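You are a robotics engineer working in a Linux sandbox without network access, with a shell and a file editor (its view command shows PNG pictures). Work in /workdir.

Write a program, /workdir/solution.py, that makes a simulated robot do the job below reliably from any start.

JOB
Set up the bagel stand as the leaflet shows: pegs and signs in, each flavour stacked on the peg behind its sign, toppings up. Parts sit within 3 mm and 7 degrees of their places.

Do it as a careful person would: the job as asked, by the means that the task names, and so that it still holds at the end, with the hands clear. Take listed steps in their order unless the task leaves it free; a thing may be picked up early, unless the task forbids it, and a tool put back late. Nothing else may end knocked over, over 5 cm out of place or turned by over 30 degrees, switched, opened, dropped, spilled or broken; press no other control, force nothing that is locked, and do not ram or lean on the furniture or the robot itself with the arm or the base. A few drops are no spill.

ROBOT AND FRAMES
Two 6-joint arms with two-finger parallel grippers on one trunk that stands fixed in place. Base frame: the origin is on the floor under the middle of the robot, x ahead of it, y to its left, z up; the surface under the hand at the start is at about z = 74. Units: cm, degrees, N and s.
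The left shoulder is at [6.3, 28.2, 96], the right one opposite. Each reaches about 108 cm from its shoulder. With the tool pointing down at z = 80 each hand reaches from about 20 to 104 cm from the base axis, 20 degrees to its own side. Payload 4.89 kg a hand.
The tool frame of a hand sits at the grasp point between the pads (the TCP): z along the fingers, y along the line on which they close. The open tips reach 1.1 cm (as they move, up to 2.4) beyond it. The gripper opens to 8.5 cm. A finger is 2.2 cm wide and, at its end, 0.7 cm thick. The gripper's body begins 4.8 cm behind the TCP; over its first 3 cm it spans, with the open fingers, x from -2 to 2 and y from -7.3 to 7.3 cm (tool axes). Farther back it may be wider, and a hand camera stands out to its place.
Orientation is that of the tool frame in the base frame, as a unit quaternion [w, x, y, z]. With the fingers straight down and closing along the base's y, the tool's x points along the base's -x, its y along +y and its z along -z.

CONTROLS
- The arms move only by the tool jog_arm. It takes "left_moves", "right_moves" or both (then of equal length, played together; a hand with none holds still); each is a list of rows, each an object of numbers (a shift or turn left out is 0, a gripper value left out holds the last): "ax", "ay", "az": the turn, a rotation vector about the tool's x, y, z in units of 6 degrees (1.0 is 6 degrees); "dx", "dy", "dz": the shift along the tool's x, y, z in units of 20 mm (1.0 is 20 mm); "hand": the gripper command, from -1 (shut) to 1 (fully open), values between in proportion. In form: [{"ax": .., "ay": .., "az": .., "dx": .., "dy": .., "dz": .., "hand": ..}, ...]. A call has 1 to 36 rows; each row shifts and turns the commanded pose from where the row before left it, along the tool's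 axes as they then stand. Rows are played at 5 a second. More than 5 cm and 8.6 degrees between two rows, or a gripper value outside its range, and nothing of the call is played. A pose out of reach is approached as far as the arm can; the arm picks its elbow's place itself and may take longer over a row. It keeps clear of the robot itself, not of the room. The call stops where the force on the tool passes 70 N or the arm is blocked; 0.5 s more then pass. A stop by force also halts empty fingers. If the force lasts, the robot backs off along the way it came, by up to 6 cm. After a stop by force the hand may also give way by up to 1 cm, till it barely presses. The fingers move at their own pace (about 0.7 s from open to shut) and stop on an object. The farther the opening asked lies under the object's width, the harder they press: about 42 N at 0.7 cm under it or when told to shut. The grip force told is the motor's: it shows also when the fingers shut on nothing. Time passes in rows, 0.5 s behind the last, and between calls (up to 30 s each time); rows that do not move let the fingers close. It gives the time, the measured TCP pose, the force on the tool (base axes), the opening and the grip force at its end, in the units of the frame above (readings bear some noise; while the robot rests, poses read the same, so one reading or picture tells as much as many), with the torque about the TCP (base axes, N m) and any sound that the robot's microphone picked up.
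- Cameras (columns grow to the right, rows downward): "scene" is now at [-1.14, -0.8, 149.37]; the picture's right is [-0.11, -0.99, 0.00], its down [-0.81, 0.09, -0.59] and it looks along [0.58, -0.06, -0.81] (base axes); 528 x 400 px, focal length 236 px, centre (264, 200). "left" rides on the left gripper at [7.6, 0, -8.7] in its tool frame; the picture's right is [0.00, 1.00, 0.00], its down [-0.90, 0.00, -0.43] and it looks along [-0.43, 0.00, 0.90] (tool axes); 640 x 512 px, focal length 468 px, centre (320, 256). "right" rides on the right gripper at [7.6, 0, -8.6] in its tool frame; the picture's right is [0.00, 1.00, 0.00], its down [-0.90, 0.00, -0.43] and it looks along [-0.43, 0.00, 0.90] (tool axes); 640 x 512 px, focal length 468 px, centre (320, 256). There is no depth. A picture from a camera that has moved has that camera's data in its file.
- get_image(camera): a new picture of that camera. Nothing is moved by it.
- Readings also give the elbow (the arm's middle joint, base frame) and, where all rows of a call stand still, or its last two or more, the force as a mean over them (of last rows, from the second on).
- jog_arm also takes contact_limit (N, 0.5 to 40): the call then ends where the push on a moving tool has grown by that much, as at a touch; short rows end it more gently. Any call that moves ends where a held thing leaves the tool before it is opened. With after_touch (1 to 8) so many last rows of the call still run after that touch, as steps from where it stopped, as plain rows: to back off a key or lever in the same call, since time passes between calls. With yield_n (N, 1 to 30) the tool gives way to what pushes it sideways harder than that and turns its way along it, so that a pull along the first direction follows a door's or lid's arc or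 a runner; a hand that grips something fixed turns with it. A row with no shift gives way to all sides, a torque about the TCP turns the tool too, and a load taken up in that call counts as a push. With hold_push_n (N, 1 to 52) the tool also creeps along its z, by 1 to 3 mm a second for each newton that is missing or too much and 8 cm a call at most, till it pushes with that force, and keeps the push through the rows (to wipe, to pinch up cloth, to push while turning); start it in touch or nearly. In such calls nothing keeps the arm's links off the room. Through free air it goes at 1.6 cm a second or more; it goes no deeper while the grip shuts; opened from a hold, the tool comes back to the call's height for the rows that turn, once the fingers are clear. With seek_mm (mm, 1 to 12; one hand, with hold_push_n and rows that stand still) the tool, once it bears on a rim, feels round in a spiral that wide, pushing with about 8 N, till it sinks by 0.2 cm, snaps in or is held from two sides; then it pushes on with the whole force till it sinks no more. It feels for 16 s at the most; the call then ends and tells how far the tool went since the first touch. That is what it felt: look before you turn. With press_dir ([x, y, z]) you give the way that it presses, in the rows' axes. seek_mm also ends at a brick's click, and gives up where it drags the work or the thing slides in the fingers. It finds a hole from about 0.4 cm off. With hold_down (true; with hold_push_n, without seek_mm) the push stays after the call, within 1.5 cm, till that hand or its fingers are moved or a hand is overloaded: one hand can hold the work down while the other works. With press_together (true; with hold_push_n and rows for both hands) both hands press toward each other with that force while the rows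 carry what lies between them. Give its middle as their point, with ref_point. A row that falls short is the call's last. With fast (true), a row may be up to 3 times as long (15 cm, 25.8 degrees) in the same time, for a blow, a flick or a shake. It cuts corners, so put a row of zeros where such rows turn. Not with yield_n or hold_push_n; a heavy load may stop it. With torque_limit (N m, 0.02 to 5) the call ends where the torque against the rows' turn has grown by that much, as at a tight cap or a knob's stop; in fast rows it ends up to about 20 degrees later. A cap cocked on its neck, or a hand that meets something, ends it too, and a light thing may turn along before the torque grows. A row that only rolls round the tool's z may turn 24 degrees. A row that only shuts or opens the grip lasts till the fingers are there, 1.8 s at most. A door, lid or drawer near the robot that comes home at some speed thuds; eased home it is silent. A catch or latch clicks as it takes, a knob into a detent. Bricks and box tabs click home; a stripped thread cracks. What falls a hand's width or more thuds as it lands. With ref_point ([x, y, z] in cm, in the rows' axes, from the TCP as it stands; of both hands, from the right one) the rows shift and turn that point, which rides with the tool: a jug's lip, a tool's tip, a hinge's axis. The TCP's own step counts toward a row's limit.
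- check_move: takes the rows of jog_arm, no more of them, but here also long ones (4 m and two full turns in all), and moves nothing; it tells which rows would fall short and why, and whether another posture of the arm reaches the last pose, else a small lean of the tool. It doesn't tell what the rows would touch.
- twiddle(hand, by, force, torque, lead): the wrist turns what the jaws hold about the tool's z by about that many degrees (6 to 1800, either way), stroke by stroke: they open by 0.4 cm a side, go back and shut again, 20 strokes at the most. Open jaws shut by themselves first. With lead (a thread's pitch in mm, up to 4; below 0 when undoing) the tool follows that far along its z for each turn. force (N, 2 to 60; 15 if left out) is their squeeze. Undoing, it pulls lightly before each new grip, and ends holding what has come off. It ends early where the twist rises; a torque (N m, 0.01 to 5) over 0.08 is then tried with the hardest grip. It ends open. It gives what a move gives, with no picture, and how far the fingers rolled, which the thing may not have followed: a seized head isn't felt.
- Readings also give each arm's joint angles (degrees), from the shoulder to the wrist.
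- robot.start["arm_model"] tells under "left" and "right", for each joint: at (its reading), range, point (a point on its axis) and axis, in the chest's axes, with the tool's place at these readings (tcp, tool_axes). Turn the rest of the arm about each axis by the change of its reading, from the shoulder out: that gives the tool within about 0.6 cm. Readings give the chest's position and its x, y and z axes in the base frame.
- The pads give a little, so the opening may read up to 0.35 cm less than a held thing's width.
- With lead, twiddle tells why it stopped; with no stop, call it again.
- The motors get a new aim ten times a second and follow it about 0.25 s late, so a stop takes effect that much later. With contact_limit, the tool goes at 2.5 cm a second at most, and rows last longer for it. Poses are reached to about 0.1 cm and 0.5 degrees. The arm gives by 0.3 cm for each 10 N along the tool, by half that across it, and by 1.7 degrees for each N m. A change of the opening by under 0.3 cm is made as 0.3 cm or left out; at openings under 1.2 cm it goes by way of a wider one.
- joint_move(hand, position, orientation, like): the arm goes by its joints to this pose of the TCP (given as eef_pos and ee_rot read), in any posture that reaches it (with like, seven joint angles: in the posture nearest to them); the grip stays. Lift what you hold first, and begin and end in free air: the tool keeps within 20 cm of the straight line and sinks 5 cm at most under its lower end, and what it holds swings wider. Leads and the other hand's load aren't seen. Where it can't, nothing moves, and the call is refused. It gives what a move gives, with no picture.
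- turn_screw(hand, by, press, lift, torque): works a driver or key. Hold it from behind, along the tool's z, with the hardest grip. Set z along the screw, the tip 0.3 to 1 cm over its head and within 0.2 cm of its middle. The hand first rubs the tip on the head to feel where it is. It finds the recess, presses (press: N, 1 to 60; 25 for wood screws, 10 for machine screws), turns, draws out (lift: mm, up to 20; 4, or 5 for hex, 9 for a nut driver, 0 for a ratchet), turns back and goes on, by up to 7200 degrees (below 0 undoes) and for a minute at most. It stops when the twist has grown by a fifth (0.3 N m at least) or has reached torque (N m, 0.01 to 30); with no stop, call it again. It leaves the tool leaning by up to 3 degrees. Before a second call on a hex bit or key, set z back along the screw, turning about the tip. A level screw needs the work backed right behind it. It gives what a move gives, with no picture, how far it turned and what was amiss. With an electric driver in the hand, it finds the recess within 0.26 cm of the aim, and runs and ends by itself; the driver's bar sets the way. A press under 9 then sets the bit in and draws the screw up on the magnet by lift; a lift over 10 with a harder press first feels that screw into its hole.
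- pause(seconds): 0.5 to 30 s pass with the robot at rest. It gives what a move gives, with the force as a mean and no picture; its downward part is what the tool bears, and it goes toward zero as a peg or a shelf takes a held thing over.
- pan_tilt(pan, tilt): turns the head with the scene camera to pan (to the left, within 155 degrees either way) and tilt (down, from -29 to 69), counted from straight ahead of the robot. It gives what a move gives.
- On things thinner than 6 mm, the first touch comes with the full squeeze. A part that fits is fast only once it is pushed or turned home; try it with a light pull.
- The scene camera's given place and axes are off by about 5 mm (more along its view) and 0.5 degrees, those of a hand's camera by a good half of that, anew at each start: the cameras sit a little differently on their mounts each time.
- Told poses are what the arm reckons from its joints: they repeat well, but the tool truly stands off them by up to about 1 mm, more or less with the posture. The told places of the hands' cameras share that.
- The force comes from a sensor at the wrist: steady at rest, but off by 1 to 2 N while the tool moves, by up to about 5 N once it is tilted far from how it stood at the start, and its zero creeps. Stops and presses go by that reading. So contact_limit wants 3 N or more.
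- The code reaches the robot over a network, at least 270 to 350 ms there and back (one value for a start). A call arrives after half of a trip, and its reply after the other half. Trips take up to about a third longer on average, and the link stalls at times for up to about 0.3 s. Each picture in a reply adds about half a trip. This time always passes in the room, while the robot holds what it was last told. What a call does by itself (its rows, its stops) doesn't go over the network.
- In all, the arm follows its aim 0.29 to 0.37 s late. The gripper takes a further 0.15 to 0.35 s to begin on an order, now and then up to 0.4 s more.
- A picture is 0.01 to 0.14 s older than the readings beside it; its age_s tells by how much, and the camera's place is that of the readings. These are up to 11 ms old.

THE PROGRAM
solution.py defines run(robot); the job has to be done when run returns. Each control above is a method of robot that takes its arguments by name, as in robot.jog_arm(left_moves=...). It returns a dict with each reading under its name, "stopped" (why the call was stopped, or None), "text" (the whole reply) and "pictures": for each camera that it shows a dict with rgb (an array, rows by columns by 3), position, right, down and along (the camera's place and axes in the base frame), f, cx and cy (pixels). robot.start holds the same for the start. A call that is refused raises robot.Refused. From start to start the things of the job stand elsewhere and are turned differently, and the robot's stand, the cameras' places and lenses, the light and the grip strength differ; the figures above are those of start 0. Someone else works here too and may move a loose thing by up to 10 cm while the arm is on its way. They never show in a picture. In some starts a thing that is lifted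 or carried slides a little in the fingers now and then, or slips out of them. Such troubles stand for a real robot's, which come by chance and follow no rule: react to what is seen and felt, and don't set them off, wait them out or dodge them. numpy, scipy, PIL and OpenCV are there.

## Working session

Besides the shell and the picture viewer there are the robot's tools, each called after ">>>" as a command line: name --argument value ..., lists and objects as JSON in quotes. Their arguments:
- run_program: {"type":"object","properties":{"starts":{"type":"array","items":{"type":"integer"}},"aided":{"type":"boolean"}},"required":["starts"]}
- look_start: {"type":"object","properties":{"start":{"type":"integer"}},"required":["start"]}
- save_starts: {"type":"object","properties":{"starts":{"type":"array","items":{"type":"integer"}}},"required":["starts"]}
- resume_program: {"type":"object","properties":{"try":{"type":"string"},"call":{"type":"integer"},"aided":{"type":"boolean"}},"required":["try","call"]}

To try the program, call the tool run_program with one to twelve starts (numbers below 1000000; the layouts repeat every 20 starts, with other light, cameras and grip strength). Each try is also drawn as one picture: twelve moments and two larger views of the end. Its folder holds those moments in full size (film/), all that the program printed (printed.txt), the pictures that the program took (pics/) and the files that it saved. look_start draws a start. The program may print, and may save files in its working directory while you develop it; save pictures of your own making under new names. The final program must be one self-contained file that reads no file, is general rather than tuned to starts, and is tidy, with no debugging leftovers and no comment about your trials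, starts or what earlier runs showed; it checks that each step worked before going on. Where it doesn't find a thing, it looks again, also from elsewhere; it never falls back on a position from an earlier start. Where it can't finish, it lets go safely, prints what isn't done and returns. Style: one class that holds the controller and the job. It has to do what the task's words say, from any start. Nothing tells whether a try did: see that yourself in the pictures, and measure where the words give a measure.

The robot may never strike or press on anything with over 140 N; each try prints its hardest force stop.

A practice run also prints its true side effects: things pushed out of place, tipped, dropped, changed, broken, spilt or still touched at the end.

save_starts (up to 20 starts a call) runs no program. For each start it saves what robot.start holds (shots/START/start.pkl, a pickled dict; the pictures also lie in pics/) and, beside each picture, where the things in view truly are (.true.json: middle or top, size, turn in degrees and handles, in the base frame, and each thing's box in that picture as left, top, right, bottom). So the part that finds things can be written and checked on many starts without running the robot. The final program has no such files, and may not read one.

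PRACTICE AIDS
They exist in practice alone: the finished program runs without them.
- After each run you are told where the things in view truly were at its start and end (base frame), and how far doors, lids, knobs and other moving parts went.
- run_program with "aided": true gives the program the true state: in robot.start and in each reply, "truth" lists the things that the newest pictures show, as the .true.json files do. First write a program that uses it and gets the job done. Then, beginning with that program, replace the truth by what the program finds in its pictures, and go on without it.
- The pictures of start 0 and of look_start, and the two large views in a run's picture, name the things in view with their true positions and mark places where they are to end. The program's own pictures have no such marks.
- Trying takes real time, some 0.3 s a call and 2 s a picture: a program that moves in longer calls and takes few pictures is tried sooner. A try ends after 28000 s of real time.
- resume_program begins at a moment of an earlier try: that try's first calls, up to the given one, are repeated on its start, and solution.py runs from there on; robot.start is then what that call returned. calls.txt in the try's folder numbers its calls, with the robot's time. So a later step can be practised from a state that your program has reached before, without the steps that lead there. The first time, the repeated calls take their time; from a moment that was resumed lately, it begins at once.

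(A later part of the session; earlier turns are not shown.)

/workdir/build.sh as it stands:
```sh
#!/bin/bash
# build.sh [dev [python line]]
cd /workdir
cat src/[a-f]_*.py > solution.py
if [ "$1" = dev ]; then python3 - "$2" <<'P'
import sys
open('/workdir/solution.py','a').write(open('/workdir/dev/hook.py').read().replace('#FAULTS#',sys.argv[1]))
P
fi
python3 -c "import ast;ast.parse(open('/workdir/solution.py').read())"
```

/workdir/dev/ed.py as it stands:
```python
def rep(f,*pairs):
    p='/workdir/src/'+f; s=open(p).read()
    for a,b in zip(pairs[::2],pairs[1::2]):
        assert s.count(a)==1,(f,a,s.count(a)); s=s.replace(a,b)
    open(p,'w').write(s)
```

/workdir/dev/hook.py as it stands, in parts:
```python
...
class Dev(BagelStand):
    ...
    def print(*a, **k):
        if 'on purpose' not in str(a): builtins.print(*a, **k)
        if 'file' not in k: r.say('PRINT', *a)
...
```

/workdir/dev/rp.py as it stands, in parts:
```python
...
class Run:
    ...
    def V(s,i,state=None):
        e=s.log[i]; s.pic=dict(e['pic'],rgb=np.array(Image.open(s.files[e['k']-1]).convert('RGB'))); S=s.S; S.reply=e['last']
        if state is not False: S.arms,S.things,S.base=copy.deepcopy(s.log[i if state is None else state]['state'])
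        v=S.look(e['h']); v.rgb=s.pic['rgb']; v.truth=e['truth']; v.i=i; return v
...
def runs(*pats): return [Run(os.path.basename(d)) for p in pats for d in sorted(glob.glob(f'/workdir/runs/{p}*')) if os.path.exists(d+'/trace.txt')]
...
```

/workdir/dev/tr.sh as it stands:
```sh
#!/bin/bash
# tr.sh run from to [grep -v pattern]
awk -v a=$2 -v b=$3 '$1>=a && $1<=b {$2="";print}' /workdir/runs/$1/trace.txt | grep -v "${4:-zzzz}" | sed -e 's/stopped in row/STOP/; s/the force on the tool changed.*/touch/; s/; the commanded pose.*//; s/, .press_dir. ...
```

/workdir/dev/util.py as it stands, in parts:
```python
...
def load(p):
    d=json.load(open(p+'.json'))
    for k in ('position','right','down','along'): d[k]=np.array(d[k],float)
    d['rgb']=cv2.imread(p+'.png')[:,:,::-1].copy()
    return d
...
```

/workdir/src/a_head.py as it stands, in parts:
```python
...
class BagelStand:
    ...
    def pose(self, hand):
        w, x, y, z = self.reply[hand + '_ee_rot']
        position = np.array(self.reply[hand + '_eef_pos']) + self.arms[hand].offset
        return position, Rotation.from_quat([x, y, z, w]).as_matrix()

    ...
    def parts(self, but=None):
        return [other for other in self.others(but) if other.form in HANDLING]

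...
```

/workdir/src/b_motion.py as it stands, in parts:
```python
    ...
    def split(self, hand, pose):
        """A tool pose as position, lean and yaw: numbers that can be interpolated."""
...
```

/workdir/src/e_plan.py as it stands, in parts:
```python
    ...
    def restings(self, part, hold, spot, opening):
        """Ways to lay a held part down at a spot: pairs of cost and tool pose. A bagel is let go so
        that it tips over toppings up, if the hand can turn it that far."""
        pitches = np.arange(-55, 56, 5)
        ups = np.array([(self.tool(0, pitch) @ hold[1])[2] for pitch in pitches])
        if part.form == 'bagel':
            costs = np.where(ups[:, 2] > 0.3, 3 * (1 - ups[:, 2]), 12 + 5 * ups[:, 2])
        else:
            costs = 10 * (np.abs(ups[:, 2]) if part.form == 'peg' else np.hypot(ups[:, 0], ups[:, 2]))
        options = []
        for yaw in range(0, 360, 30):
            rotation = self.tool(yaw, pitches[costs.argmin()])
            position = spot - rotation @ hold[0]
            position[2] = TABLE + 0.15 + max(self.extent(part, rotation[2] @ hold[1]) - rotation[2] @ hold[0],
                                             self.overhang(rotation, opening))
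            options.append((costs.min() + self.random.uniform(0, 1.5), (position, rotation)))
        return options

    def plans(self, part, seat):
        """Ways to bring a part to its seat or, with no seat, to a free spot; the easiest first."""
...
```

```bash
cd /workdir; W=165 dev/tr.sh 030_start1 905 1100 "view<\|detect\|check_base" | head -190
```

```text
905  match rack inspect 0.04 moved [ 0.23 -0.07 0. ] [-0. 0. 0.3]
905  match beetroot bagel inspect 0.62 moved [ 0.08 -0.18 -0.04] [-7.2 -1.7 0.2] err [-0.05 -1.4 3.56] tilt 0
905  match beetroot bagel inspect 0.62 moved [ 0. -0. -0.01] [-0.4 -0.1 -0.1] err [-0.05 -1.4 3.55] tilt 0
905  top beetroot bagel p93 0.057 seen 1.00 halves 45 57 z [ 0.22 -0.97 0.08]
905  inspect beetroot bagel [35.94 -4.51 78.12] -> (array([38.05, -7.2 , 81.15]), array([ 0.07, -0.99, 0.08]), 'err [-0.05 -1.4 3.55] tilt 0')
905  ATTEMPT beetroot bagel [8.8 2. 4.3]
906  plan right 5.09 seat [ 38.45 -8.18 81.69 58.62 23.57 -0. -90.56] [ 37.48 -5.65 80.68 -5.04 -23.46 0. -12.13]
907  jog r 32 [ 41.37 -15.53 85.78] w 6.64 0.0 F [ 1.4 -0.9 0.5]
908  look 239 right approach
908  match beetroot bagel approach 0.68 moved [-0.07 0.06 -0. ] [ 0. 0. -0.5] err [-0.12 -1.34 3.55] tilt 0
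909  jog r 4 [ 39.28 -10.42 83.04] w 6.64 0.0 F [ 3.5 -1.4 0.9]
910  look 240 right approach
910  match beetroot bagel approach 0.55 moved [ 0.04 -0.11 -0. ] [ 0. 0. -0.5] err [-0.08 -1.44 3.55] tilt 0
910  top beetroot bagel p93 0.093 seen 1.00 halves 70 88 z [ 0.21 -0.98 0.08]
911  jog r 6 [38.41 -8.19 81.8 ] w 6.64 0.1 F [ 2.3 -1.8 -0.2] {'contact_limit': 5}
912  look 241 right approach
912  match beetroot bagel approach 0.43 moved [ 0.06 -0.03 0. ] [-0. -0. -0.5] err [-0.03 -1.47 3.55] tilt 0
913  jog r 5 [ 41.23 -15.59 85.76] w 6.64 0.1 F [ 1.7 -1.1 0.2]
914  jog r 15 [33.7 -0.53 93.28] w 8.53 0.1 F [-0.3 -1. 0.2]
916  jog r 11 [39.66 0.69 93.3 ] w 8.53 0.0 F [-0.7 -0.6 -0.3]
917  match beetroot bagel occupant 0.15 moved [ 0.01 -0.05 -0.01] [-0. 0.1 -0. ] err [-0.15 0. 1.99] tilt 0
918  jog r 22 [ 36.94 -7.88 107. ] w 8.53 0.1 F [ 0.1 -0.6 0. ]
920  jog r 13 [ 40.94 -19.58 104.33] w 8.53 0.1 F [-1. -0.6 0. ]
922  jog r 24 [33.12 -2.09 91.68] w 8.53 0.0 F [-0.9 -0.9 0.2]
924  jog r 14 [ 32.78 -10.74 92.02] w 8.53 0.0 F [-1.1 -0.5 0.4]
926  jog r 7 [39.82 -6.08 93.06] w 8.53 0.0 F [ 0.4 -0.7 -0.6]
928  jog r 15 [ 40.79 -13.7 91.64] w 8.53 0.0 F [-0.3 -0.5 0.5]
929  match rack inspect 0.03 moved [ 0.25 -0. 0. ] [-0. 0. 0.]
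929  match beetroot bagel inspect 0.70 moved [ 0.03 -0.07 0.02] [-2.1 -0.5 -0.3] err [-0.09 -1.33 3.65] tilt 0
929  match beetroot bagel inspect 0.69 moved [-0. -0.04 0.03] [0.3 0.1 0.2] err [-0.09 -1.36 3.68] tilt 0
929  match beetroot bagel inspect 0.69 moved [ 0.03 -0.07 0.03] [-2.4 -0.6 0.6] err [-0.09 -1.32 3.65] tilt 0
929  match beetroot bagel inspect 0.68 moved [-0.01 -0.04 0.04] [0.6 0.1 0.1] err [-0.1 -1.36 3.69] tilt 0
929  match beetroot bagel inspect 0.70 moved [ 0.04 -0.08 0.02] [-2.4 -0.5 -0.2] err [-0.09 -1.33 3.64] tilt 0
929  match beetroot bagel inspect 0.68 moved [ 0. -0.04 0.03] [0.1 0. 0.1] err [-0.09 -1.37 3.67] tilt 0
929  inspect beetroot bagel [38.02 -7.24 76. ] -> None
930  jog r 19 [ 41.95 -50.01 106.17] w 8.53 0.1 F [-0.3 -0.9 -1. ]
931  jog l 10 [ 47.27 28. 118.82] w 8.53 0.1 F [ 0.5 -0.1 -0.3]
933  jog l 11 [ 47.38 -0. 118.95] w 8.53 0.1 F [ 0.5 0.1 -0.2]
935  jog l 16 [ 41.91 49.99 105.67] w 8.53 0.1 F [ 0.2 -0.4 -0.2]
936  jog r 10 [ 47.4 -27.99 119.11] w 8.53 0.0 F [-1. -1.6 -0.5]
938  jog r 10 [ 41.99 -49.95 106.16] w 8.53 0.2 F [-1.6 -0.6 0.5]
939  jog l 11 [ 34.81 23.12 118.86] w 8.53 0.0 F [ 0.1 0. -0.2]
941  jog l 26 [43.07 -5.88 91.83] w 8.53 0.2 F [ 0.2 -0.3 -0.6]
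943  jog l 14 [34.47 -6.41 92.24] w 8.53 0.1 F [-0.2 0. -0.2]
945  jog l 7 [ 39.85 -12.96 93.2 ] w 8.53 0.1 F [ 1.1 -0.1 -0.6]
947  jog l 15 [ 32.24 -14.72 91.82] w 8.53 0.1 F [0. 0. 0.]
948  match rack inspect 0.17 moved [ 0.31 -0.31 0. ] [0. 0. 0.4]
948  match beetroot bagel inspect 0.38 moved [-0.11 0. 0.25] [ 0.6 -1.5 -3.2] err [-0.29 -1.08 5.59] tilt 0
948  match beetroot bagel inspect 0.39 moved [-0.05 -0. 0.04] [ 0.3 -0.7 -1.4] err [-0.33 -1.08 5.63] tilt 0
948  match beetroot bagel inspect 0.53 moved [-0.1 0.38 -0.14] [12.7 2.6 -5.5] err [-0.07 -1.39 3.61] tilt 0
948  match beetroot bagel inspect 0.56 moved [-0. 0.04 0.01] [1.8 0.4 0. ] err [-0.07 -1.34 3.61] tilt 0
948  match beetroot bagel inspect 0.56 moved [ 0.02 -0.03 -0.05] [0.3 0.1 0.7] err [-0.07 -1.34 3.62] tilt 0
948  match beetroot bagel inspect 0.56 moved [ 0. -0. -0.] [0. 0. 0.] err [-0.07 -1.34 3.62] tilt 0
948  inspect beetroot bagel [ 38.53 -11.24 76.38] -> None
949  jog l 11 [ 34.81 -4.95 118.94] w 8.53 0.0 F [-0.2 -0.7 -0.6]
951  jog l 18 [ 41.76 49.9 105.9 ] w 8.53 0.1 F [ 0. -0.4 -0.5]
952  jog r 9 [ 35.01 -32.99 119.2 ] w 8.53 0.1 F [-1. -0.9 -0.1]
954  jog r 9 [ 41.9 -50.02 106.08] w 8.53 0.1 F [-0.3 -0.6 0.6]
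955  jog l 11 [ 60.79 32.87 118.89] w 8.53 0.0 F [ 0.3 -0.3 -0.3]
957  jog l 10 [ 60.74 4.93 118.88] w 8.53 0.2 F [ 0.3 0.4 -0.8]
959  jog l 16 [ 41.96 50.02 105.75] w 8.53 0.1 F [-0.2 -0.7 -0.4]
960  jog r 12 [ 60.9 -22.94 119.03] w 8.53 0.1 F [-1. -0.6 0.6]
962  jog r 12 [ 42. -49.96 106.11] w 8.53 0.1 F [-0.3 -0.6 0.2]
963  jog l 17 [67.17 14.71 91.19] w 8.53 0.0 F [-0.5 -0.3 0.2]
965  jog l 14 [60.2 9.71 91.62] w 8.53 0.0 F [-0.3 0. -0.5]
967  jog l 7 [68.25 7.03 92.69] w 8.53 0.0 F [ 0.5 -0.5 -0.9]
969  jog l 15 [62.72 1.52 91.35] w 8.53 0.1 F [ 0.6 0. -0.5]
970  match rack inspect 0.96 moved [0.02 0.03 0. ] [-0. 0. 0.4]
970  inspect beetroot bagel [66.24 7.74 75.9 ] -> None
971  jog l 17 [ 41.73 49.88 105.86] w 8.53 0.1 F [-0.1 -0.1 -0.7]
972  jog r 17 [62.68 -0.11 91.43] w 8.53 0.0 F [-1. -0.7 -0.9]
974  jog r 14 [60.35 -8.44 91.86] w 8.53 0.1 F [-0.9 -0.2 0. ]
976  jog r 7 [68.29 -5.53 92.89] w 8.53 0.1 F [ 0.2 -1.3 -1. ]
978  jog r 15 [ 67.48 -13.24 91.53] w 8.53 0.1 F [-0.7 -1. -0.3]
979  match rack inspect 0.94 moved [ 0.04 -0.4 -0. ] [ 0. 0. -0.3]
979  inspect beetroot bagel [66.23 -6.23 75.9 ] -> None
979  ATTEMPT beetroot bagel [8.8 2. 4.3]
980  plan right 2.43 seat [ 46.76 -27.2 76.77 4.85 10.98 -0. -23.83] [37.75 -5.73 80.97 1.29 11.93 -0. -6.18]
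981  jog r 20 [ 48.42 -27.95 85.51] w 6.64 0.1 F [ 0.2 -0.8 -0.3]
982  look 271 right approach
982  match beetroot bagel approach 1.00 moved [-0.01 -0.01 0. ] [-0. -0. -0.] err [0.12 0.01 0. ] tilt 0
983  jog r 4 [ 47.3 -27.37 79.71] w 6.64 0.0 F [-0.3 -0.4 0.6]
984  look 272 right approach
984  match beetroot bagel approach 0.99 moved [ 0.03 -0.02 0. ] [-0. -0. 0.] err [ 0.15 -0.01 0. ] tilt 0
984  top beetroot bagel p93 0.104 seen 1.00 halves 85 68 z [-0. 0. 1.]
985  jog r 6 [ 46.81 -27.28 76.91] w 6.64 0.1 F [-0.4 -0.9 0.6] {'contact_limit': 5}
986  look 273 right approach
986  match beetroot bagel approach 0.95 moved [-0.06 -0.02 0. ] [-0. -0. 0.] err [ 0.1 -0.03 0. ] tilt 0
987  jog r 5 [ 46.8 -27.27 76.91] w 5.48 2.1 F [ 0. -0.5 0.5]
988  jog r 4 [ 46.79 -27.27 79.48] w 5.48 0.9 F [ 0.3 -0.8 0.4]
989  jog r 19 [37.77 -5.69 87.61] w 5.48 1.8 F [-0.5 -0.5 0.5]
990  look 274 right insert
990  match beetroot bagel check_hold 0.76 moved [ 0.02 -0.02 0.03] [-0. 0. 0.] err [ 0.1 -0.02 0.03] tilt 0
991  jog r 1 [37.85 -5.82 87.62] w 5.48 1.6 F [-0.2 -0.5 0. ]
992  jog r 14 [37.87 -5.75 86.04] w 5.52 1.9 F [-0.3 0.4 -0.5] {'contact_limit': 5} STOP 6 (right hand): touch
993  jog r 2 [37.83 -5.79 87.55] w 5.52 1.9 F [-0.8 -0.6 -0.3]
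994  look 275 right insert
994  match beetroot bagel check_hold 0.74 moved [ 0.01 -0.01 0.32] [-0. 0. -0.] err [ 0.17 -0.03 -0.01] tilt 7
995  jog r 1 [37.83 -5.78 87.25] w 5.52 1.6 F [ 0.7 -0.4 0.1]
996  jog r 13 [37.74 -5.81 85.53] w 5.45 0.2 F [ 0.2 0.1 -0.5] {'contact_limit': 5} STOP 6 (right hand): touch
997  jog r 2 [37.75 -5.82 87.25] w 5.45 0.0 F [-0.5 -0.3 -0.3]
1000  look 276 right holding<insert<attempt
1000  match beetroot bagel holding 0.34 moved [-0.8 0.18 -0.24] [ 0. -0. -0.] err [-0.5 -0.78 2.35] tilt 43
1000  PRINT beetroot bagel: the beetroot bagel slipped out
1003  look 277 right holding<free_hands<attempt
1003  match beetroot bagel holding 0.31 moved [-0.45 0.78 0.11] [ 0. -0. -0.] err [-0.16 -0.18 2.7 ] tilt 43
1004  jog r 5 [37.75 -5.81 87.27] w 7.12 0.1 F [ 0.1 -0.4 -0.5]
1005  jog r 2 [38.17 -5.87 89.18] w 7.12 0.0 F [-0.2 -0.9 -1.1]
1006  jog r 2 [39.4 -5.98 95.08] w 7.12 0.0 F [-0.8 -0.2 -0.4]
1007  jog r 17 [39.74 0.64 93.27] w 8.53 0.1 F [-1.4 -1. -0.2]
1009  jog r 11 [33.83 -0.65 93.31] w 8.53 0.1 F [-1.9 0. -0.5]
1010  match beetroot bagel occupant 0.23 moved [ 0.13 0.09 -0.04] [0.1 0.1 0. ] err [0.07 0.14 1.96] tilt 0
1011  jog r 15 [ 36.89 -6.51 107. ] w 8.53 0.1 F [ 0.3 -0.5 0.3]
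1013  jog r 14 [33.18 0.45 97.28] w 8.53 0.0 F [-0.6 -1. 0.4]
1015  jog r 14 [33.31 -8.2 97.57] w 8.53 0.0 F [-1. 0. 0.]
1017  jog r 7 [40.07 -3.14 98.61] w 8.53 0.1 F [-1. -1.1 -0.5]
1019  jog r 15 [ 41.55 -10.77 97.25] w 8.53 0.0 F [-0.1 -0.7 -0.2]
1020  match rack inspect 0.12 moved [0.01 0.23 0. ] [ 0. 0. -0.7]
1020  match beetroot bagel inspect 0.73 moved [ 0.01 -0.02 0.05] [ 0.2 0.3 -0.3] err [ 0.17 -0.03 -0.02] tilt 43
1020  match beetroot bagel inspect 0.73 moved [-0. -0. 0.] [ 0. 0. -0.] err [ 0.17 -0.03 -0.02] tilt 43
1020  top beetroot bagel p93 0.064 seen 1.00 halves 54 49 z [-0.08 0.72 0.69]
1020  inspect beetroot bagel [38.35 -4.43 81.56] -> (array([37.77, -4.93, 83.48]), array([0.69, 0.2 , 0.69]), 'err [ 0.17 -0.03 -0.02] tilt 43')
1020  ATTEMPT beetroot bagel [8.8 2. 4.3]
1021  plan right 2.27 seat [ 37.67 -4.08 84.3 -45.96 -5.28 0. 46.55] [37.95 -5.75 80.78 -0. -0. 0. 40.29]
1022  jog r 15 [36.93 2.26 90.47] w 6.64 0.0 F [ 0.9 -0.3 -0.6]
1023  look 285 right approach
1023  match beetroot bagel approach 0.72 moved [-0.01 0.01 -0. ] [ 0. 0. -0.] err [ 0.16 -0.02 -0.02] tilt 43
1024  jog r 3 [37.44 -2.1 86.37] w 6.64 0.0 F [ 1. -0.2 -0.2]
1025  look 286 right approach
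1025  match beetroot bagel approach 0.63 moved [-0. 0.05 0. ] [ 0. -0. 0.] err [ 0.16 0.03 -0.02] tilt 43
1025  top beetroot bagel p93 0.108 seen 1.00 halves 88 72 z [-0.08 0.72 0.69]
1026  jog r 6 [37.63 -3.99 84.38] w 6.64 0.1 F [ 1. 0.2 -0.1] {'contact_limit': 5}
1027  look 287 right approach
1027  match beetroot bagel approach 0.63 moved [-0.03 0.05 0. ] [ 0. 0. -0.] err [ 0.13 0.08 -0.02] tilt 43
1028  jog r 5 [37.64 -3.98 84.39] w 5.48 0.8 F [0.7 0.1 0.1]
1031  jog r 4 [37.66 -3.95 86.98] w 5.48 0.8 F [ 0.7 -0.2 -1.6]
1032  jog r 18 [37.98 -5.78 87.37] w 5.48 1.1 F [-0.9 -0.4 0.2]
1033  look 288 right insert
1033  match beetroot bagel check_hold 0.71 moved [-0.02 0.01 -0.02] [0. 0. 0.] err [0.06 0.02 0.07] tilt 5
1034  jog r 13 [37.95 -5.79 84.68] w 5.45 0.0 F [-0.3 -0.8 0.5] {'contact_limit': 5} STOP 8 (right hand): touch
1035  jog r 8 [37.97 -5.81 84.67] w 5.45 0.1 F [-0.8 -0.7 0.1] {'contact_limit': 4} STOP 2 (right hand): touch
1036  jog r 5 [37.98 -5.81 84.66] w 6.64 0.1 F [-0.9 -0.7 -0.2]
1037  jog r 3 [37.97 -5.75 86.68] w 6.64 0.3 F [-0.8 -0.7 -0.2]
1038  jog r 2 [37.94 -5.75 92.68] w 6.64 0.2 F [-1. -1.2 0.5]
1039  look 289 right verify
1040  jog r 23 [39.71 0.68 93.32] w 8.53 0.1 F [-1.1 -0.6 0.1]
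1041  match beetroot bagel occupant 0.42 moved [-0.09 -0.15 0.02] [-0. -0. -0.] err [-0.15 -0.08 2.02] tilt 0
1042  jog r 11 [33.8 -0.51 93.32] w 8.53 0.1 F [-1.2 -0.7 -0.1]
1043  match beetroot bagel occupant 0.21 moved [ 0.09 -0.14 0.01] [-0.1 -0. 0. ] err [ 0.07 -0.13 2.01] tilt 0
1044  jog r 11 [39.75 0.64 93.28] w 8.53 0.1 F [-1.2 -0.1 -0.1]
1046  jog r 11 [33.73 -0.6 93.33] w 8.53 0.1 F [-1.3 0.2 0.3]
1047  match beetroot bagel occupant 0.18 moved [ 0.16 -0.02 0.03] [ 0.1 0. -0. ] err [0.1 0.02 2.03] tilt 0
1048  jog r 15 [ 36.99 -6.51 107.07] w 8.53 0.0 F [ 0.7 -0.2 0.3]
1050  jog r 15 [34.37 0.32 95.14] w 8.53 0.1 F [-0.7 -0.7 0.4]
1052  jog r 14 [34.39 -8.27 95.49] w 8.53 0.0 F [-1.9 0. -0.4]
1054  jog r 7 [41.28 -3.37 96.5 ] w 8.53 0.0 F [ 0.5 -1.3 0.3]
1056  jog r 15 [ 42.53 -11.07 95.2 ] w 8.53 0.0 F [-0.8 -0.2 -0.5]
1057  match rack inspect 0.08 moved [0.04 0.31 0. ] [ 0. 0. -0.8]
1057  match beetroot bagel inspect 0.74 moved [-0.03 -0.01 0.06] [-0.6 -0.4 0.6] err [0.1 0.07 0.01] tilt 47
1057  match beetroot bagel inspect 0.74 moved [-0. 0. 0.01] [-0.2 -0.2 0.2] err [0.1 0.08 0.02] tilt 47
1057  top beetroot bagel p93 0.065 seen 1.00 halves 53 53 z [0.06 0.78 0.62]
1057  inspect beetroot bagel [39.49 -4.64 79.51] -> (array([38.3 , -5.22, 83.62]), array([ 0.23, -0.75, 0.62]), 'err [0.1 0.08 0.02] tilt 47')
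1057  ATTEMPT beetroot bagel [8.8 2. 4.3]
1058  plan right 2.55 seat [ 38.37 -4.3 84.35 -51.61 3.73 0. 75.87] [37.94 -5.76 80.78 -0. -0. 0. 61.25]
1059  jog r 13 [38.8 2.63 89.94] w 6.64 0.1 F [ 1.1 -0.5 -0.1]
1060  look 299 right approach
1060  match beetroot bagel approach 0.78 moved [ 0. 0.03 -0. ] [ 0. -0. 0.] err [0.1 0.11 0.02] tilt 47
1061  jog r 3 [38.52 -2.08 86.2 ] w 6.64 0.0 F [ 1.5 0.4 -0.2]
1062  look 300 right approach
1062  match beetroot bagel approach 0.68 moved [-0. -0.02 -0. ] [ 0. -0. 0.] err [0.1 0.08 0.02] tilt 47
1062  top beetroot bagel p93 0.110 seen 1.00 halves 92 68 z [0.06 0.78 0.62]
1063  jog r 6 [38.35 -4.28 84.45] w 6.64 0.0 F [ 1.2 0. -0.2] {'contact_limit': 5}
1064  look 301 right approach
1064  match beetroot bagel approach 0.66 moved [0.03 0.01 0. ] [ 0. -0. 0.] err [0.13 0.09 0.02] tilt 47
1065  jog r 5 [38.35 -4.27 84.46] w 5.48 1.4 F [ 1.4 -0.1 0. ]
1068  jog r 4 [38.33 -4.29 87.03] w 5.48 1.1 F [ 1.6 0.4 -1.2]
1069  jog r 19 [37.99 -5.72 87.38] w 5.48 1.6 F [-1.3 -0.8 -0.2]
1070  look 302 right insert
1070  match beetroot bagel check_hold 0.70 moved [0.01 0. 0.25] [-0. -0. -0.] err [-0.01 -0.02 0.23] tilt 6
1071  jog r 1 [38. -5.74 87.18] w 5.48 1.1 F [-0.9 -0.4 0.1]
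1072  jog r 14 [37.91 -5.79 81.35] w 5.48 2.3 F [-0.7 -0.7 1.3] {'contact_limit': 5} STOP 14 (right hand): touch
1073  jog r 2 [37.94 -5.76 81.35] w 5.48 2.2 F [-0.9 -1. 1. ] {'contact_limit': 4} STOP 2 (right hand): touch
1074  jog r 5 [37.94 -5.76 81.37] w 6.56 0.0 F [-0.7 -1. 0.1]
1075  jog r 2 [37.96 -5.82 83.29] w 6.56 0.1 F [-0.7 0.1 -0.2]
1076  jog r 2 [37.94 -5.72 89.35] w 6.56 0.1 F [-0.9 -0.3 -0.3]
1077  look 303 right verify
1078  jog r 26 [39.57 0.77 93.32] w 8.53 0.0 F [-0.8 -0.5 0. ]
1079  match beetroot bagel occupant 0.30 moved [ 0.01 -0.15 0.08] [-0. -0. 0.] err [ 0.05 -0.09 2.08] tilt 0
1080  jog r 11 [33.67 -0.6 93.26] w 8.53 0.0 F [-0.8 -0.4 -0.3]
1081  match beetroot bagel occupant 0.24 moved [ 0. -0.11 0.06] [-0. 0.2 -0. ] err [ 0.05 -0.07 2.06] tilt 0
```

```bash
cd /workdir; W=175 dev/tr.sh 030_start1 1260 1300 "view<\|detect\|check_base" | head -70; grep -h "left the tool" runs/0[12]*/trace.txt runs/030*/trace.txt | grep -v "w 0.0\| 5 \[" | awk '{print $3,$4,$5,$6,$7,$8,$9,$10,$11,$12}' | head -40; for d in runs/*; do [ -f $d/trace.txt ] && grep -H "slipped out" $d/trace.txt | cut -c1-120; done
```

```text
1260  match base find_base 0.66 moved [ 0.04 -0.12 -0. ] [-0. -0. 0.1] err [ 0.27 -0.03 -0. ] tilt 0
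1260  match base find_base 0.36 moved [ 0.2 -2.18 -0. ] [ 0. 0. -0.1] err [ 0.43 -2.09 -0. ] tilt 0
1260  match flax sign occupant 1.00 moved [-0.05 -0.03 -0.11] [-0.2 0.1 -0.3] err [ 0.07 -0.02 -0.11] tilt 0
1260  ATTEMPT sesame sign [ 0. -4.4 2. ]
1261  jog r 16 [ 41.95 -50.04 106.17] w 8.53 0.1 F [-1.2 -0.2 0. ]
1262  plan left 2.00 seat [64.03 9.58 78.93 -0. 0. 0. -0.01] [ 46.35 1.16 79.33 -0. -0. 0. -85.82]
1263  jog l 16 [63.89 9.59 87.85] w 6.72 0.1 F [ 0.5 -0.7 -0.6]
1264  look 356 left approach
1264  match sesame sign approach 1.00 moved [ 0.04 -0.06 0. ] [-0. 0. 0.3] err [0.17 0.03 0. ] tilt 0
1265  jog l 3 [64.02 9.52 82.21] w 6.72 0.1 F [ 0.3 -0.4 -0.5]
1266  look 357 left approach
1266  match sesame sign approach 1.00 moved [-0.03 0.02 -0. ] [-0. -0. -0.1] err [0.14 0.04 0. ] tilt 0
1267  jog l 7 [63.93 9.55 78.79] w 6.72 0.1 F [ 0.3 -0.6 -0.2] {'contact_limit': 5}
1268  look 358 left approach
1268  match sesame sign approach 1.00 moved [ 0.01 -0. -0. ] [ 0. -0. -0.] err [0.15 0.04 0. ] tilt 0
1269  jog l 5 [63.93 9.55 78.79] w 5.6 22.4 F [ 0.3 -0.6 -0.2]
1270  jog l 4 [63.95 9.55 81.37] w 5.6 22.4 F [ 0.1 -0.5 -1.3]
1271  jog l 18 [46.19 1.14 81.77] w 5.6 21.7 F [ 0.2 -0.5 -0.3]
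1272  look 359 left insert
1272  match sesame sign check_hold 1.00 moved [ 0.02 -0. -0.09] [-0. -0. -0.] err [ 0.11 -0.06 -0.01] tilt 0
1273  jog l 9 [46.22 1.16 80.52] w 5.6 22.5 F [-0.4 -0.2 2.5] {'contact_limit': 10} STOP 8 (left hand): touch
1274  jog l 2 [46.2 1.17 81.67] w 5.6 22.6 F [ 0.2 -0.7 -1.3]
1275  jog l 1 [46.1 1.15 81.77] w 5.6 22.0 F [ 0.3 -0.6 -1.2]
1276  look 360 left insert
1276  match sesame sign check_hold 1.00 moved [-0. -0.01 0.08] [-0. 0. -0.] err [ 0.12 -0.06 -0.03] tilt 0
1277  jog l 1 [46.11 1.05 81.67] w 5.6 22.2 F [ 0.3 -0.8 -1. ]
1278  jog l 9 [46.09 1.09 80.51] w 5.6 22.0 F [-0.4 0. 2.5] {'contact_limit': 10} STOP 7 (left hand): touch
1279  jog l 2 [46.12 1.03 81.68] w 5.6 22.6 F [ 0.1 -0.5 -0.9]
1280  jog l 1 [46.19 1.13 81.68] w 5.6 22.3 F [-0.1 -0.1 -1.1]
1281  look 361 left insert
1281  match sesame sign check_hold 1.00 moved [-0.01 0. -0.04] [-0. 0. -0.] err [ 0.1 -0.09 -0.07] tilt 0
1282  jog l 1 [46.09 1.42 81.69] w 5.6 22.3 F [ 0.3 -1. -0.8]
1283  jog l 9 [46.09 1.4 80.77] w 5.6 22.7 F [ 0.7 -0.7 0. ] {'contact_limit': 10} STOP 7 (left hand): touch
1284  jog l 1 [46.09 1.42 81.73] w 5.6 22.3 F [ 0.1 -0.6 -1.2]
1285  jog l 1 [46.09 1.21 81.76] w 5.6 22.0 F [ 0.6 -0.6 -1.1]
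1286  look 362 left insert
1286  match sesame sign check_hold 1.00 moved [0.01 0.01 0.04] [-0.3 -0. 0. ] err [ 0.11 -0.08 -0.04] tilt 1
1287  jog l 9 [46.21 1.21 80.52] w 5.6 22.1 F [ 0.2 -0.1 1.9] {'contact_limit': 10} STOP 8 (left hand): touch
1288  jog l 3 [45.97 1.51 80.42] w 5.6 22.3 F [ 3.8 -2.7 7.5] {'hold_push_n': 8, 'seek_mm': 4
1289  jog l 2 [45.76 1.63 81.26] w 5.6 22.1 F [ 0.5 -0.3 -1.1]
1290  jog l 1 [46.15 1.19 81.73] w 5.6 21.9 F [ 0.1 -0.3 -1. ]
1291  look 363 left insert
1291  match sesame sign check_hold 0.50 moved [-0.01 -0. -0.11] [-0. 0. 0.] err [ 0.07 0.1 -0.18] tilt 5
1292  jog l 1 [46.16 0.84 81.85] w 5.6 22.7 F [ 0. -0.1 -1.1]
1293  jog l 9 [46.22 0.82 80.77] w 5.6 22.3 F [ 0.6 -0.9 0.2] {'contact_limit': 10} STOP 7 (left hand): touch
1294  jog l 2 [46.2 0.85 81.81] w 5.6 22.3 F [ 0.5 -0.7 -1.6]
1295  jog l 1 [46.19 1.23 81.8 ] w 5.6 22.2 F [ 0.3 -0.7 -1. ]
1296  look 364 left insert
1296  match sesame sign check_hold 0.53 moved [-0. -0.01 -0.06] [-0. 0. 0.] err [ 0.08 0.03 -0.18] tilt 5
1297  jog l 1 [46.16 1.55 81.87] w 5.6 22.1 F [ 0.2 -0.4 -1.3]
1298  jog l 9 [46.12 1.61 80.78] w 5.6 22.5 F [ 0.6 -0.5 0.6] {'contact_limit': 10} STOP 7 (left hand): touch
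1299  jog l 2 [46.11 1.61 81.83] w 5.6 21.9 F [ 0.4 -0.4 -1.3]
1300  jog l 1 [46.14 1.21 81.84] w 5.6 22.3 F [ 0.3 -0.1 -1.1]
jog r 20 [49.31 20.61 80.62] w 4.97 0.1 F
jog r 22 [ 53.87 -20.22 84.26] w 5.48 0.0
jog r 14 [41.55 -2.12 81.93] w 5.01 2.5 F
jog r 35 [53.05 17.45 84.68] w 5.0 0.0 F
jog r 3 [46.03 -9.68 81.62] w 5.17 0.1 F
jog l 4 [46.89 18.45 78.35] w 3.83 0.0 F
jog r 21 [53.58 0.28 90.36] w 4.05 0.0 F
runs/016_start10/trace.txt: 268  555.2 PRINT beetroot bagel: the beetroot bagel slipped out
runs/017_start7/trace.txt: 370  745.8 PRINT sesame bagel: the sesame bagel slipped out
runs/024_start17/trace.txt: 362  690.1 PRINT flax sign: the flax sign slipped out
runs/024_start18/trace.txt:  44   97.8 PRINT short peg: the short peg slipped out
runs/026_start18/trace.txt: 111  350.1 PRINT short peg: the short peg slipped out
runs/027_start2/trace.txt: 320  657.1 PRINT sesame sign: the sesame sign slipped out
runs/029_start6/trace.txt: 767 1494.6 PRINT flax sign: the flax sign slipped out
runs/030_start1/trace.txt:1000 2022.4 PRINT beetroot bagel: the beetroot bagel slipped out
```

```bash
cd /workdir; W=175 dev/tr.sh 030_start1 1235 1335 "detect" | grep "base\|plan\|occupant"; cd dev; D=1 python3 rp.py 0.8 030_start1:353,354,359,360; python3 - <<'P'
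import pickle
L=pickle.load(open('/workdir/runs/030_start1/log.pkl','rb'))
for i in (5,300,350,353,354,355,359,360,364,375):
    print(i,L[i]['n'],L[i]['tag'],[(t['name'],t['centre'],t.get('yaw'),t.get('turn')) for t in L[i]['truth'] or [] if 'base' in t['name'] or 'sign' in t['name']], L[i]['state'][2].pose[0])
P
```

```text
1235  plan right 2.21 seat [63.88 -8.49 78.93 -0. 0. 0. -0.2 ] [ 55.07 1.81 79.33 0. -0. 0. -86.13]
1245  match base check_base 0.98 moved [-0.05 0.05 -0. ] [-0. 0. 0.] err [ 0.13 0.07 -0. ] tilt 0
1250  match base check_base 0.87 moved [-0.02 -0.01 -0. ] [-0. 0. -0.1] err [ 0.11 0.07 -0. ] tilt 0
1258  match base check_base 0.59 moved [-0.01 0.04 -0. ] [-0. -0. -0.1] err [ 0.1 0.11 -0. ] tilt 0
1258  match base check_base 0.46 moved [-0.06 -0.1 0. ] [ 0. 0. -0.] err [ 0.05 -0.03 -0. ] tilt 0
1260  look 355 right view<refind_base<front_views
1260  match base find_base 0.66 moved [ 0.04 -0.12 -0. ] [-0. -0. 0.1] err [ 0.27 -0.03 -0. ] tilt 0
1260  match base find_base 0.36 moved [ 0.2 -2.18 -0. ] [ 0. 0. -0.1] err [ 0.43 -2.09 -0. ] tilt 0
1260  match flax sign occupant 1.00 moved [-0.05 -0.03 -0.11] [-0.2 0.1 -0.3] err [ 0.07 -0.02 -0.11] tilt 0
1262  plan left 2.00 seat [64.03 9.58 78.93 -0. 0. 0. -0.01] [ 46.35 1.16 79.33 -0. -0. 0. -85.82]
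1272  match base check_base 0.98 moved [-0.07 0.03 -0. ] [-0. -0. -0.] err [ 0.2 0. -0. ] tilt 0
1276  match base check_base 0.95 moved [-0.03 -0.01 -0. ] [-0. -0. -0.] err [ 0.17 -0.01 -0. ] tilt 0
1281  match base check_base 0.99 moved [-0.02 0.02 -0. ] [-0. 0. -0.] err [ 0.15 0.01 -0. ] tilt 0
1286  match base check_base 0.86 moved [ 0.04 -0.01 0. ] [0. 0. 0.] err [ 0.18 -0. -0. ] tilt 0
1291  match base check_base 0.95 moved [ 0.02 0.02 -0. ] [-0. 0. 0.] err [ 0.2 0.02 -0. ] tilt 0
1296  match base check_base 0.83 moved [-0.04 0. -0. ] [-0. -0. -0.] err [ 0.16 0.02 -0. ] tilt 0
1314  plan left 5.82 seat [ 50.59 12.71 76.22 4.09 -29.72 0. 7.84] [ 46.1 3.23 78.77 -59.84 -4.32 0. 94.13]
1324  match base check_base 0.40 moved [ 0. -0.02 0. ] [0. 0. 0.] err [ 0.16 -0. -0. ] tilt 0
1324  match base check_base 0.90 moved [ 0.01 -0.04 -0. ] [ 0. -0. 0.] err [ 0.18 -0.02 -0. ] tilt 0
1332  match base check_base 0.62 moved [ 0.04 0.07 -0. ] [-0. 0. 0.3] err [ 0.21 0.09 -0. ] tilt 0
1332  match base check_base 0.92 moved [ 0.04 -0.12 -0. ] [0. 0. 0.] err [ 0.2 -0.1 -0. ] tilt 0
1332  match sesame sign occupant 1.00 moved [-0.03 0.01 0.04] [-0.1 0.3 0. ] err [0.12 0.02 0.04] tilt 0
1333  plan left 1.47 seat [63.9 0.56 78.93 -0. 0. 0. -0.29] [ 37.47 0.58 79.33 -0. -0. 0. -85.87]
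5 14 view<calibrate_arm<survey [('marble stand base', [46.4, -3.2, 75.3], -176.0, None), ('flax sign', [63.9, -8.5, 76.9], -90.0, None), ('sesame sign', [63.9, 9.5, 76.9], -90.0, None), ('beetroot sign', [63.9, 0.5, 76.9], -90.0, None)] [46.61532293 -3.27917025 75.30000347]
300 1062 approach<attempt<fill [('marble stand base', [46.4, -3.2, 75.3], -176.0, None), ('flax sign', [63.9, -8.5, 76.9], -90.0, None), ('sesame sign', [63.9, 9.5, 76.9], -90.0, None), ('beetroot sign', [63.9, 0.5, 76.9], -90.0, None)] [46.58521438 -3.1735247  75.29997415]
350 1241 approach<attempt<fill [('marble stand base', [46.4, -3.2, 75.3], -176.0, None), ('flax sign', [63.9, -8.5, 76.9], -90.0, None), ('sesame sign', [63.9, 9.5, 76.9], -90.0, None), ('beetroot sign', [63.9, 0.5, 76.9], -90.0, None)] [46.5834062  -3.17208088 75.29998522]
353 1256 verify<attempt<fill [('marble stand base', [46.4, -3.2, 75.3], -176.0, None), ('flax sign', [55.0, 1.8, 77.3], -176.0, None), ('sesame sign', [63.9, 9.5, 76.9], -90.0, None), ('beetroot sign', [63.9, 0.5, 76.9], -90.0, None)] [46.50877271 -3.13100312 75.2999833 ]
354 1258 view<front_views<verify [('marble stand base', [46.4, -3.2, 75.3], -176.0, None), ('flax sign', [55.0, 1.8, 77.3], -176.0, None), ('sesame sign', [63.9, 9.5, 76.9], -90.0, None), ('beetroot sign', [63.9, 0.5, 76.9], -90.0, None)] [46.50877271 -3.13100312 75.2999833 ]
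355 1260 view<refind_base<front_views [('marble stand base', [46.4, -3.2, 75.3], -176.0, None), ('flax sign', [55.0, 1.8, 77.3], -176.0, None), ('sesame sign', [63.9, 9.5, 76.9], -90.0, None), ('beetroot sign', [63.9, 0.5, 76.9], -90.0, None)] [46.50877271 -3.13100312 75.2999833 ]
359 1272 insert<attempt<fill [('marble stand base', [46.4, -3.2, 75.3], -176.0, None), ('flax sign', [55.0, 1.8, 77.3], -176.0, None), ('sesame sign', [46.2, 1.2, 79.8], -176.0, None), ('beetroot sign', [63.9, 0.5, 76.9], -90.0, None)] [46.66999461 -3.22725006 75.29999167]
360 1276 insert<attempt<fill [('marble stand base', [46.4, -3.2, 75.3], -176.0, None), ('flax sign', [55.0, 1.8, 77.3], -176.0, None), ('sesame sign', [46.1, 1.2, 79.9], -176.0, None), ('beetroot sign', [63.9, 0.5, 76.9], -90.0, None)] [46.59822525 -3.19996829 75.29999129]
364 1296 insert<attempt<fill [('marble stand base', [46.4, -3.2, 75.3], -176.0, None), ('flax sign', [55.0, 1.8, 77.3], -176.0, None), ('sesame sign', [46.2, 1.2, 79.9], -175.0, None), ('beetroot sign', [63.9, 0.5, 76.9], -90.0, None)] [46.59830434 -3.18132719 75.29998988]
375 1335 approach<attempt<fill [('marble stand base', [46.4, -3.2, 75.3], -176.0, None), ('flax sign', [55.0, 1.8, 77.3], -176.0, None), ('sesame sign', [46.1, 1.2, 77.3], 4.0, None), ('beetroot sign', [63.9, 0.5, 76.9], -90.0, None)] [46.56281901 -3.18014535 75.29998949]
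```

View /workdir/view/s.png

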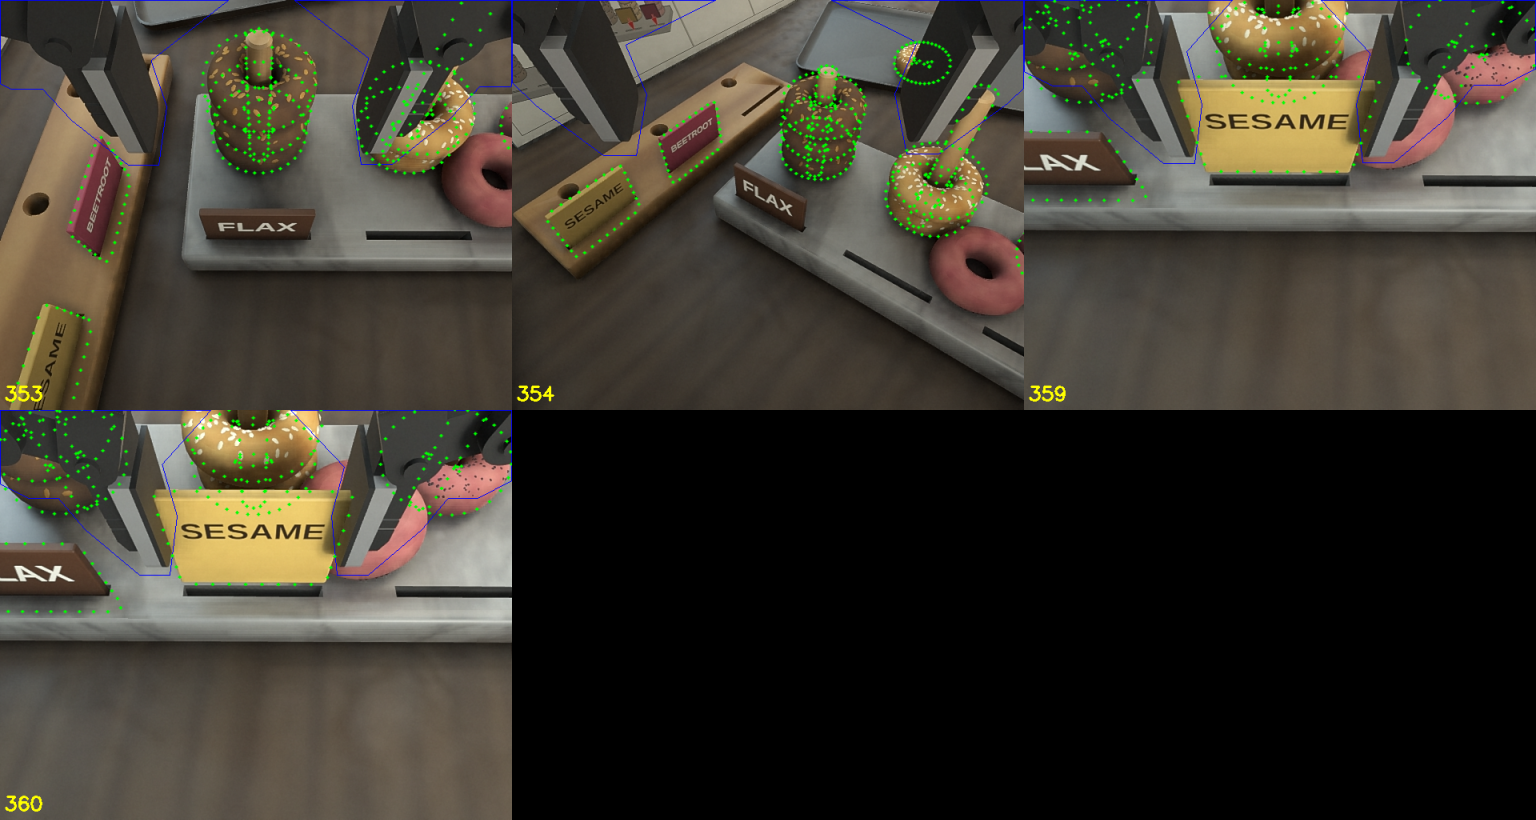

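```bash
cd /workdir/dev; cat > /tmp/e1.py <<'P'
from ed import rep
rep('e_plan.py', "3 * (1 - ups[:, 2]), 12 + 5 * ups[:, 2])", "3 * (1 - ups[:, 2]), 40 + 5 * ups[:, 2])")
P
PYTHONPATH=. python3 /tmp/e1.py; cd ..; ./build.sh; cd dev; cat > u24.py <<'P'
from rp import *
for R in runs('030','029'):
    seen=[]
    for i,e in enumerate(R.log):
        if not e['tag'].startswith('approach'): continue
        for t in e['state'][1]:
            if t.form=='bagel' and t.pose[1][2,2]<-.5 and all(np.linalg.norm(t.pose[0]-s)>2.5 for s in seen):
                seen.append(t.pose[0]); R.V(i); S=R.S
                part=min(S.parts(),key=lambda p:np.linalg.norm(p.pose[0]-t.pose[0])); t0=time.time()
                P=S.plans(part,None)
                print(R.name,e['n'],part.pose[0],'%.2f'%part.pose[1][2,2],len(P),sum(p.cost<35 for p in P),*(['%.1f'%P[0].cost,P[0].hand,S.split(P[0].hand,P[0].pick),S.split(P[0].hand,P[0].goal)] if P else []),'%.1fs'%(time.time()-t0))
P
python3 u24.py; cat ed.py
```

```text
030_start1 360 [ 56.69 -10.33  76.07] -0.74 134 18 6.9 left [ 56.83  -9.97  77.18 -17.88   6.94   0.   -90.3 ] [ 50.03  12.63  77.46  27.5   47.63  -0.   -30.  ] 0.3s
030_start1 543 [ 48.37 -11.19  76.09] -0.78 132 0 37.8 left [ 48.41 -11.93  77.01  38.55   2.45  -0.   -66.36] [ 41.72  13.12  76.33   0.    -0.     0.   -60.  ] 0.3s
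030_start1 613 [38.9  17.72 75.  ] -1.00 614 42 9.3 left [ 39.26  18.57  76.17 -55.1   23.74   0.    66.69] [ 37.99  17.86  77.38  47.63 -27.5    0.    60.  ] 0.4s
030_start1 677 [37.27 14.61 75.  ] -1.00 629 47 10.0 right [ 38.16  14.84  76.17 -14.69  58.17   0.    14.17] [ 37.46  15.39  77.38  27.5  -47.63   0.    30.  ] 0.4s
030_start1 711 [40.19 13.18 75.  ] -1.00 618 42 9.6 right [ 41.1   13.34  76.17 -10.59  59.06   0.    10.17] [ 37.46  15.39  77.38  27.5  -47.63   0.    30.  ] 0.4s
030_start1 1151 [ 38.39 -12.6   75.  ] -1.00 113 14 9.9 left [ 38.28 -13.51  76.17  59.61  -6.82   0.   -96.53] [ 35.97 -41.61  77.38 -27.5  -47.63   0.   -30.  ] 0.4s
030_start1 1175 [ 37.25 -43.84  75.  ] -1.00 477 37 10.4 right [ 37.54 -42.96  76.17 -57.04  18.62   0.    71.92] [ 37.22 -43.78  77.38  55.    -0.     0.    90.  ] 0.4s
030_start1 1405 [41.69 16.22 75.  ] -1.00 595 37 9.5 right [42.6  16.1  76.17  8.37 59.41 -0.   -8.02] [ 38.93  13.94  77.38  27.5  -47.63   0.    30.  ] 0.4s
030_start1 1575 [37.17 11.71 75.  ] -1.00 595 41 9.9 left [ 37.9   12.28  76.17 -37.01  47.23   0.    38.08] [ 38.93  16.94  77.38  27.5  -47.63   0.    30.  ] 0.4s
030_start1 1769 [42.13 -2.81 77.6 ] -1.00 8 0 42.6 left [42.13 -2.81 78.78  0.    0.   -0.    5.28] [ 37.18 -42.33  76.33   0.    -0.     0.   -30.  ] 0.3s
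030_start1 1793 [37.45 38.58 75.  ] -1.00 541 40 9.6 right [ 38.15  37.98  76.17  39.35  45.3   -0.   -40.98] [ 36.46  37.41  77.38  47.63 -27.5    0.    60.  ] 0.4s
030_start8 875 [ 62.88 -11.1   75.  ] -1.00 254 7 9.8 left [  62.1   -11.59   76.17   31.64  -50.98    0.   -148.17] [ 45.77 -14.3   77.38 -27.5  -47.63   0.   -30.  ] 0.4s
030_start8 903 [ 47.09 -15.    75.  ] -1.00 326 18 9.3 left [ 47.98 -14.77  76.17 -14.96  58.11   0.    14.43] [ 44.07 -13.52  77.38   0.   -55.     0.     0.  ] 0.4s
030_start8 1106 [55.27  5.43 77.6 ] -1.00 255 34 8.9 left [ 54.68   6.13  78.77 -46.19 -38.3    0.   -50.34] [ 47.02  18.03  77.12  55.    -0.     0.   -90.  ] 0.4s
030_start8 1130 [50.04 17.94 75.  ] -1.00 580 36 9.8 left [ 50.81  18.45  76.17 -33.    50.11   0.    33.37] [ 48.77  17.26  77.38  27.5  -47.63   0.    30.  ] 0.4s
030_start8 1166 [45.34 19.5  75.  ] -1.00 606 36 9.2 left [ 46.14  19.95  76.17 -29.19  52.42   0.    29.11] [ 44.27  18.76  77.38  27.5  -47.63   0.    30.  ] 0.6s
030_start8 1236 [45.57 24.   75.  ] -1.00 607 37 9.4 left [ 46.31  24.55  76.17 -35.58  48.31   0.    36.37] [ 44.27  20.26  77.38  27.5  -47.63   0.    30.  ] 0.4s
030_start8 1272 [48.46 22.44 75.  ] -1.00 591 36 9.3 left [ 49.25  22.91  76.17 -30.37  51.75   0.    30.41] [ 47.27  21.76  77.38  27.5  -47.63   0.    30.  ] 0.4s
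030_start8 2481 [45.54 27.47 75.  ] -1.00 587 38 9.3 left [ 45.98  28.28  76.17 -52.78  28.54   0.    61.6 ] [ 44.81  23.22  77.38  47.63 -27.5    0.    60.  ] 0.4s
029_start6 556 [60.57 23.07 75.85] -0.99 454 14 9.3 left [  60.35   22.42   76.87   47.92  -15.14    0.   -105.3 ] [ 45.93  17.98  77.38  27.5  -47.63   0.    30.  ] 1.2s
029_start6 620 [ 44.11 -11.6   75.  ] -1.00 41 3 15.7 left [  43.38  -12.17   76.17   36.67  -47.49    0.   -142.32] [ 45.68  17.84  77.38  27.5  -47.63   0.    30.  ] 0.4s
def rep(f,*pairs):
    p='/workdir/src/'+f; s=open(p).read()
    for a,b in zip(pairs[::2],pairs[1::2]):
        assert s.count(a)==1,(f,a,s.count(a)); s=s.replace(a,b)
    open(p,'w').write(s)
```

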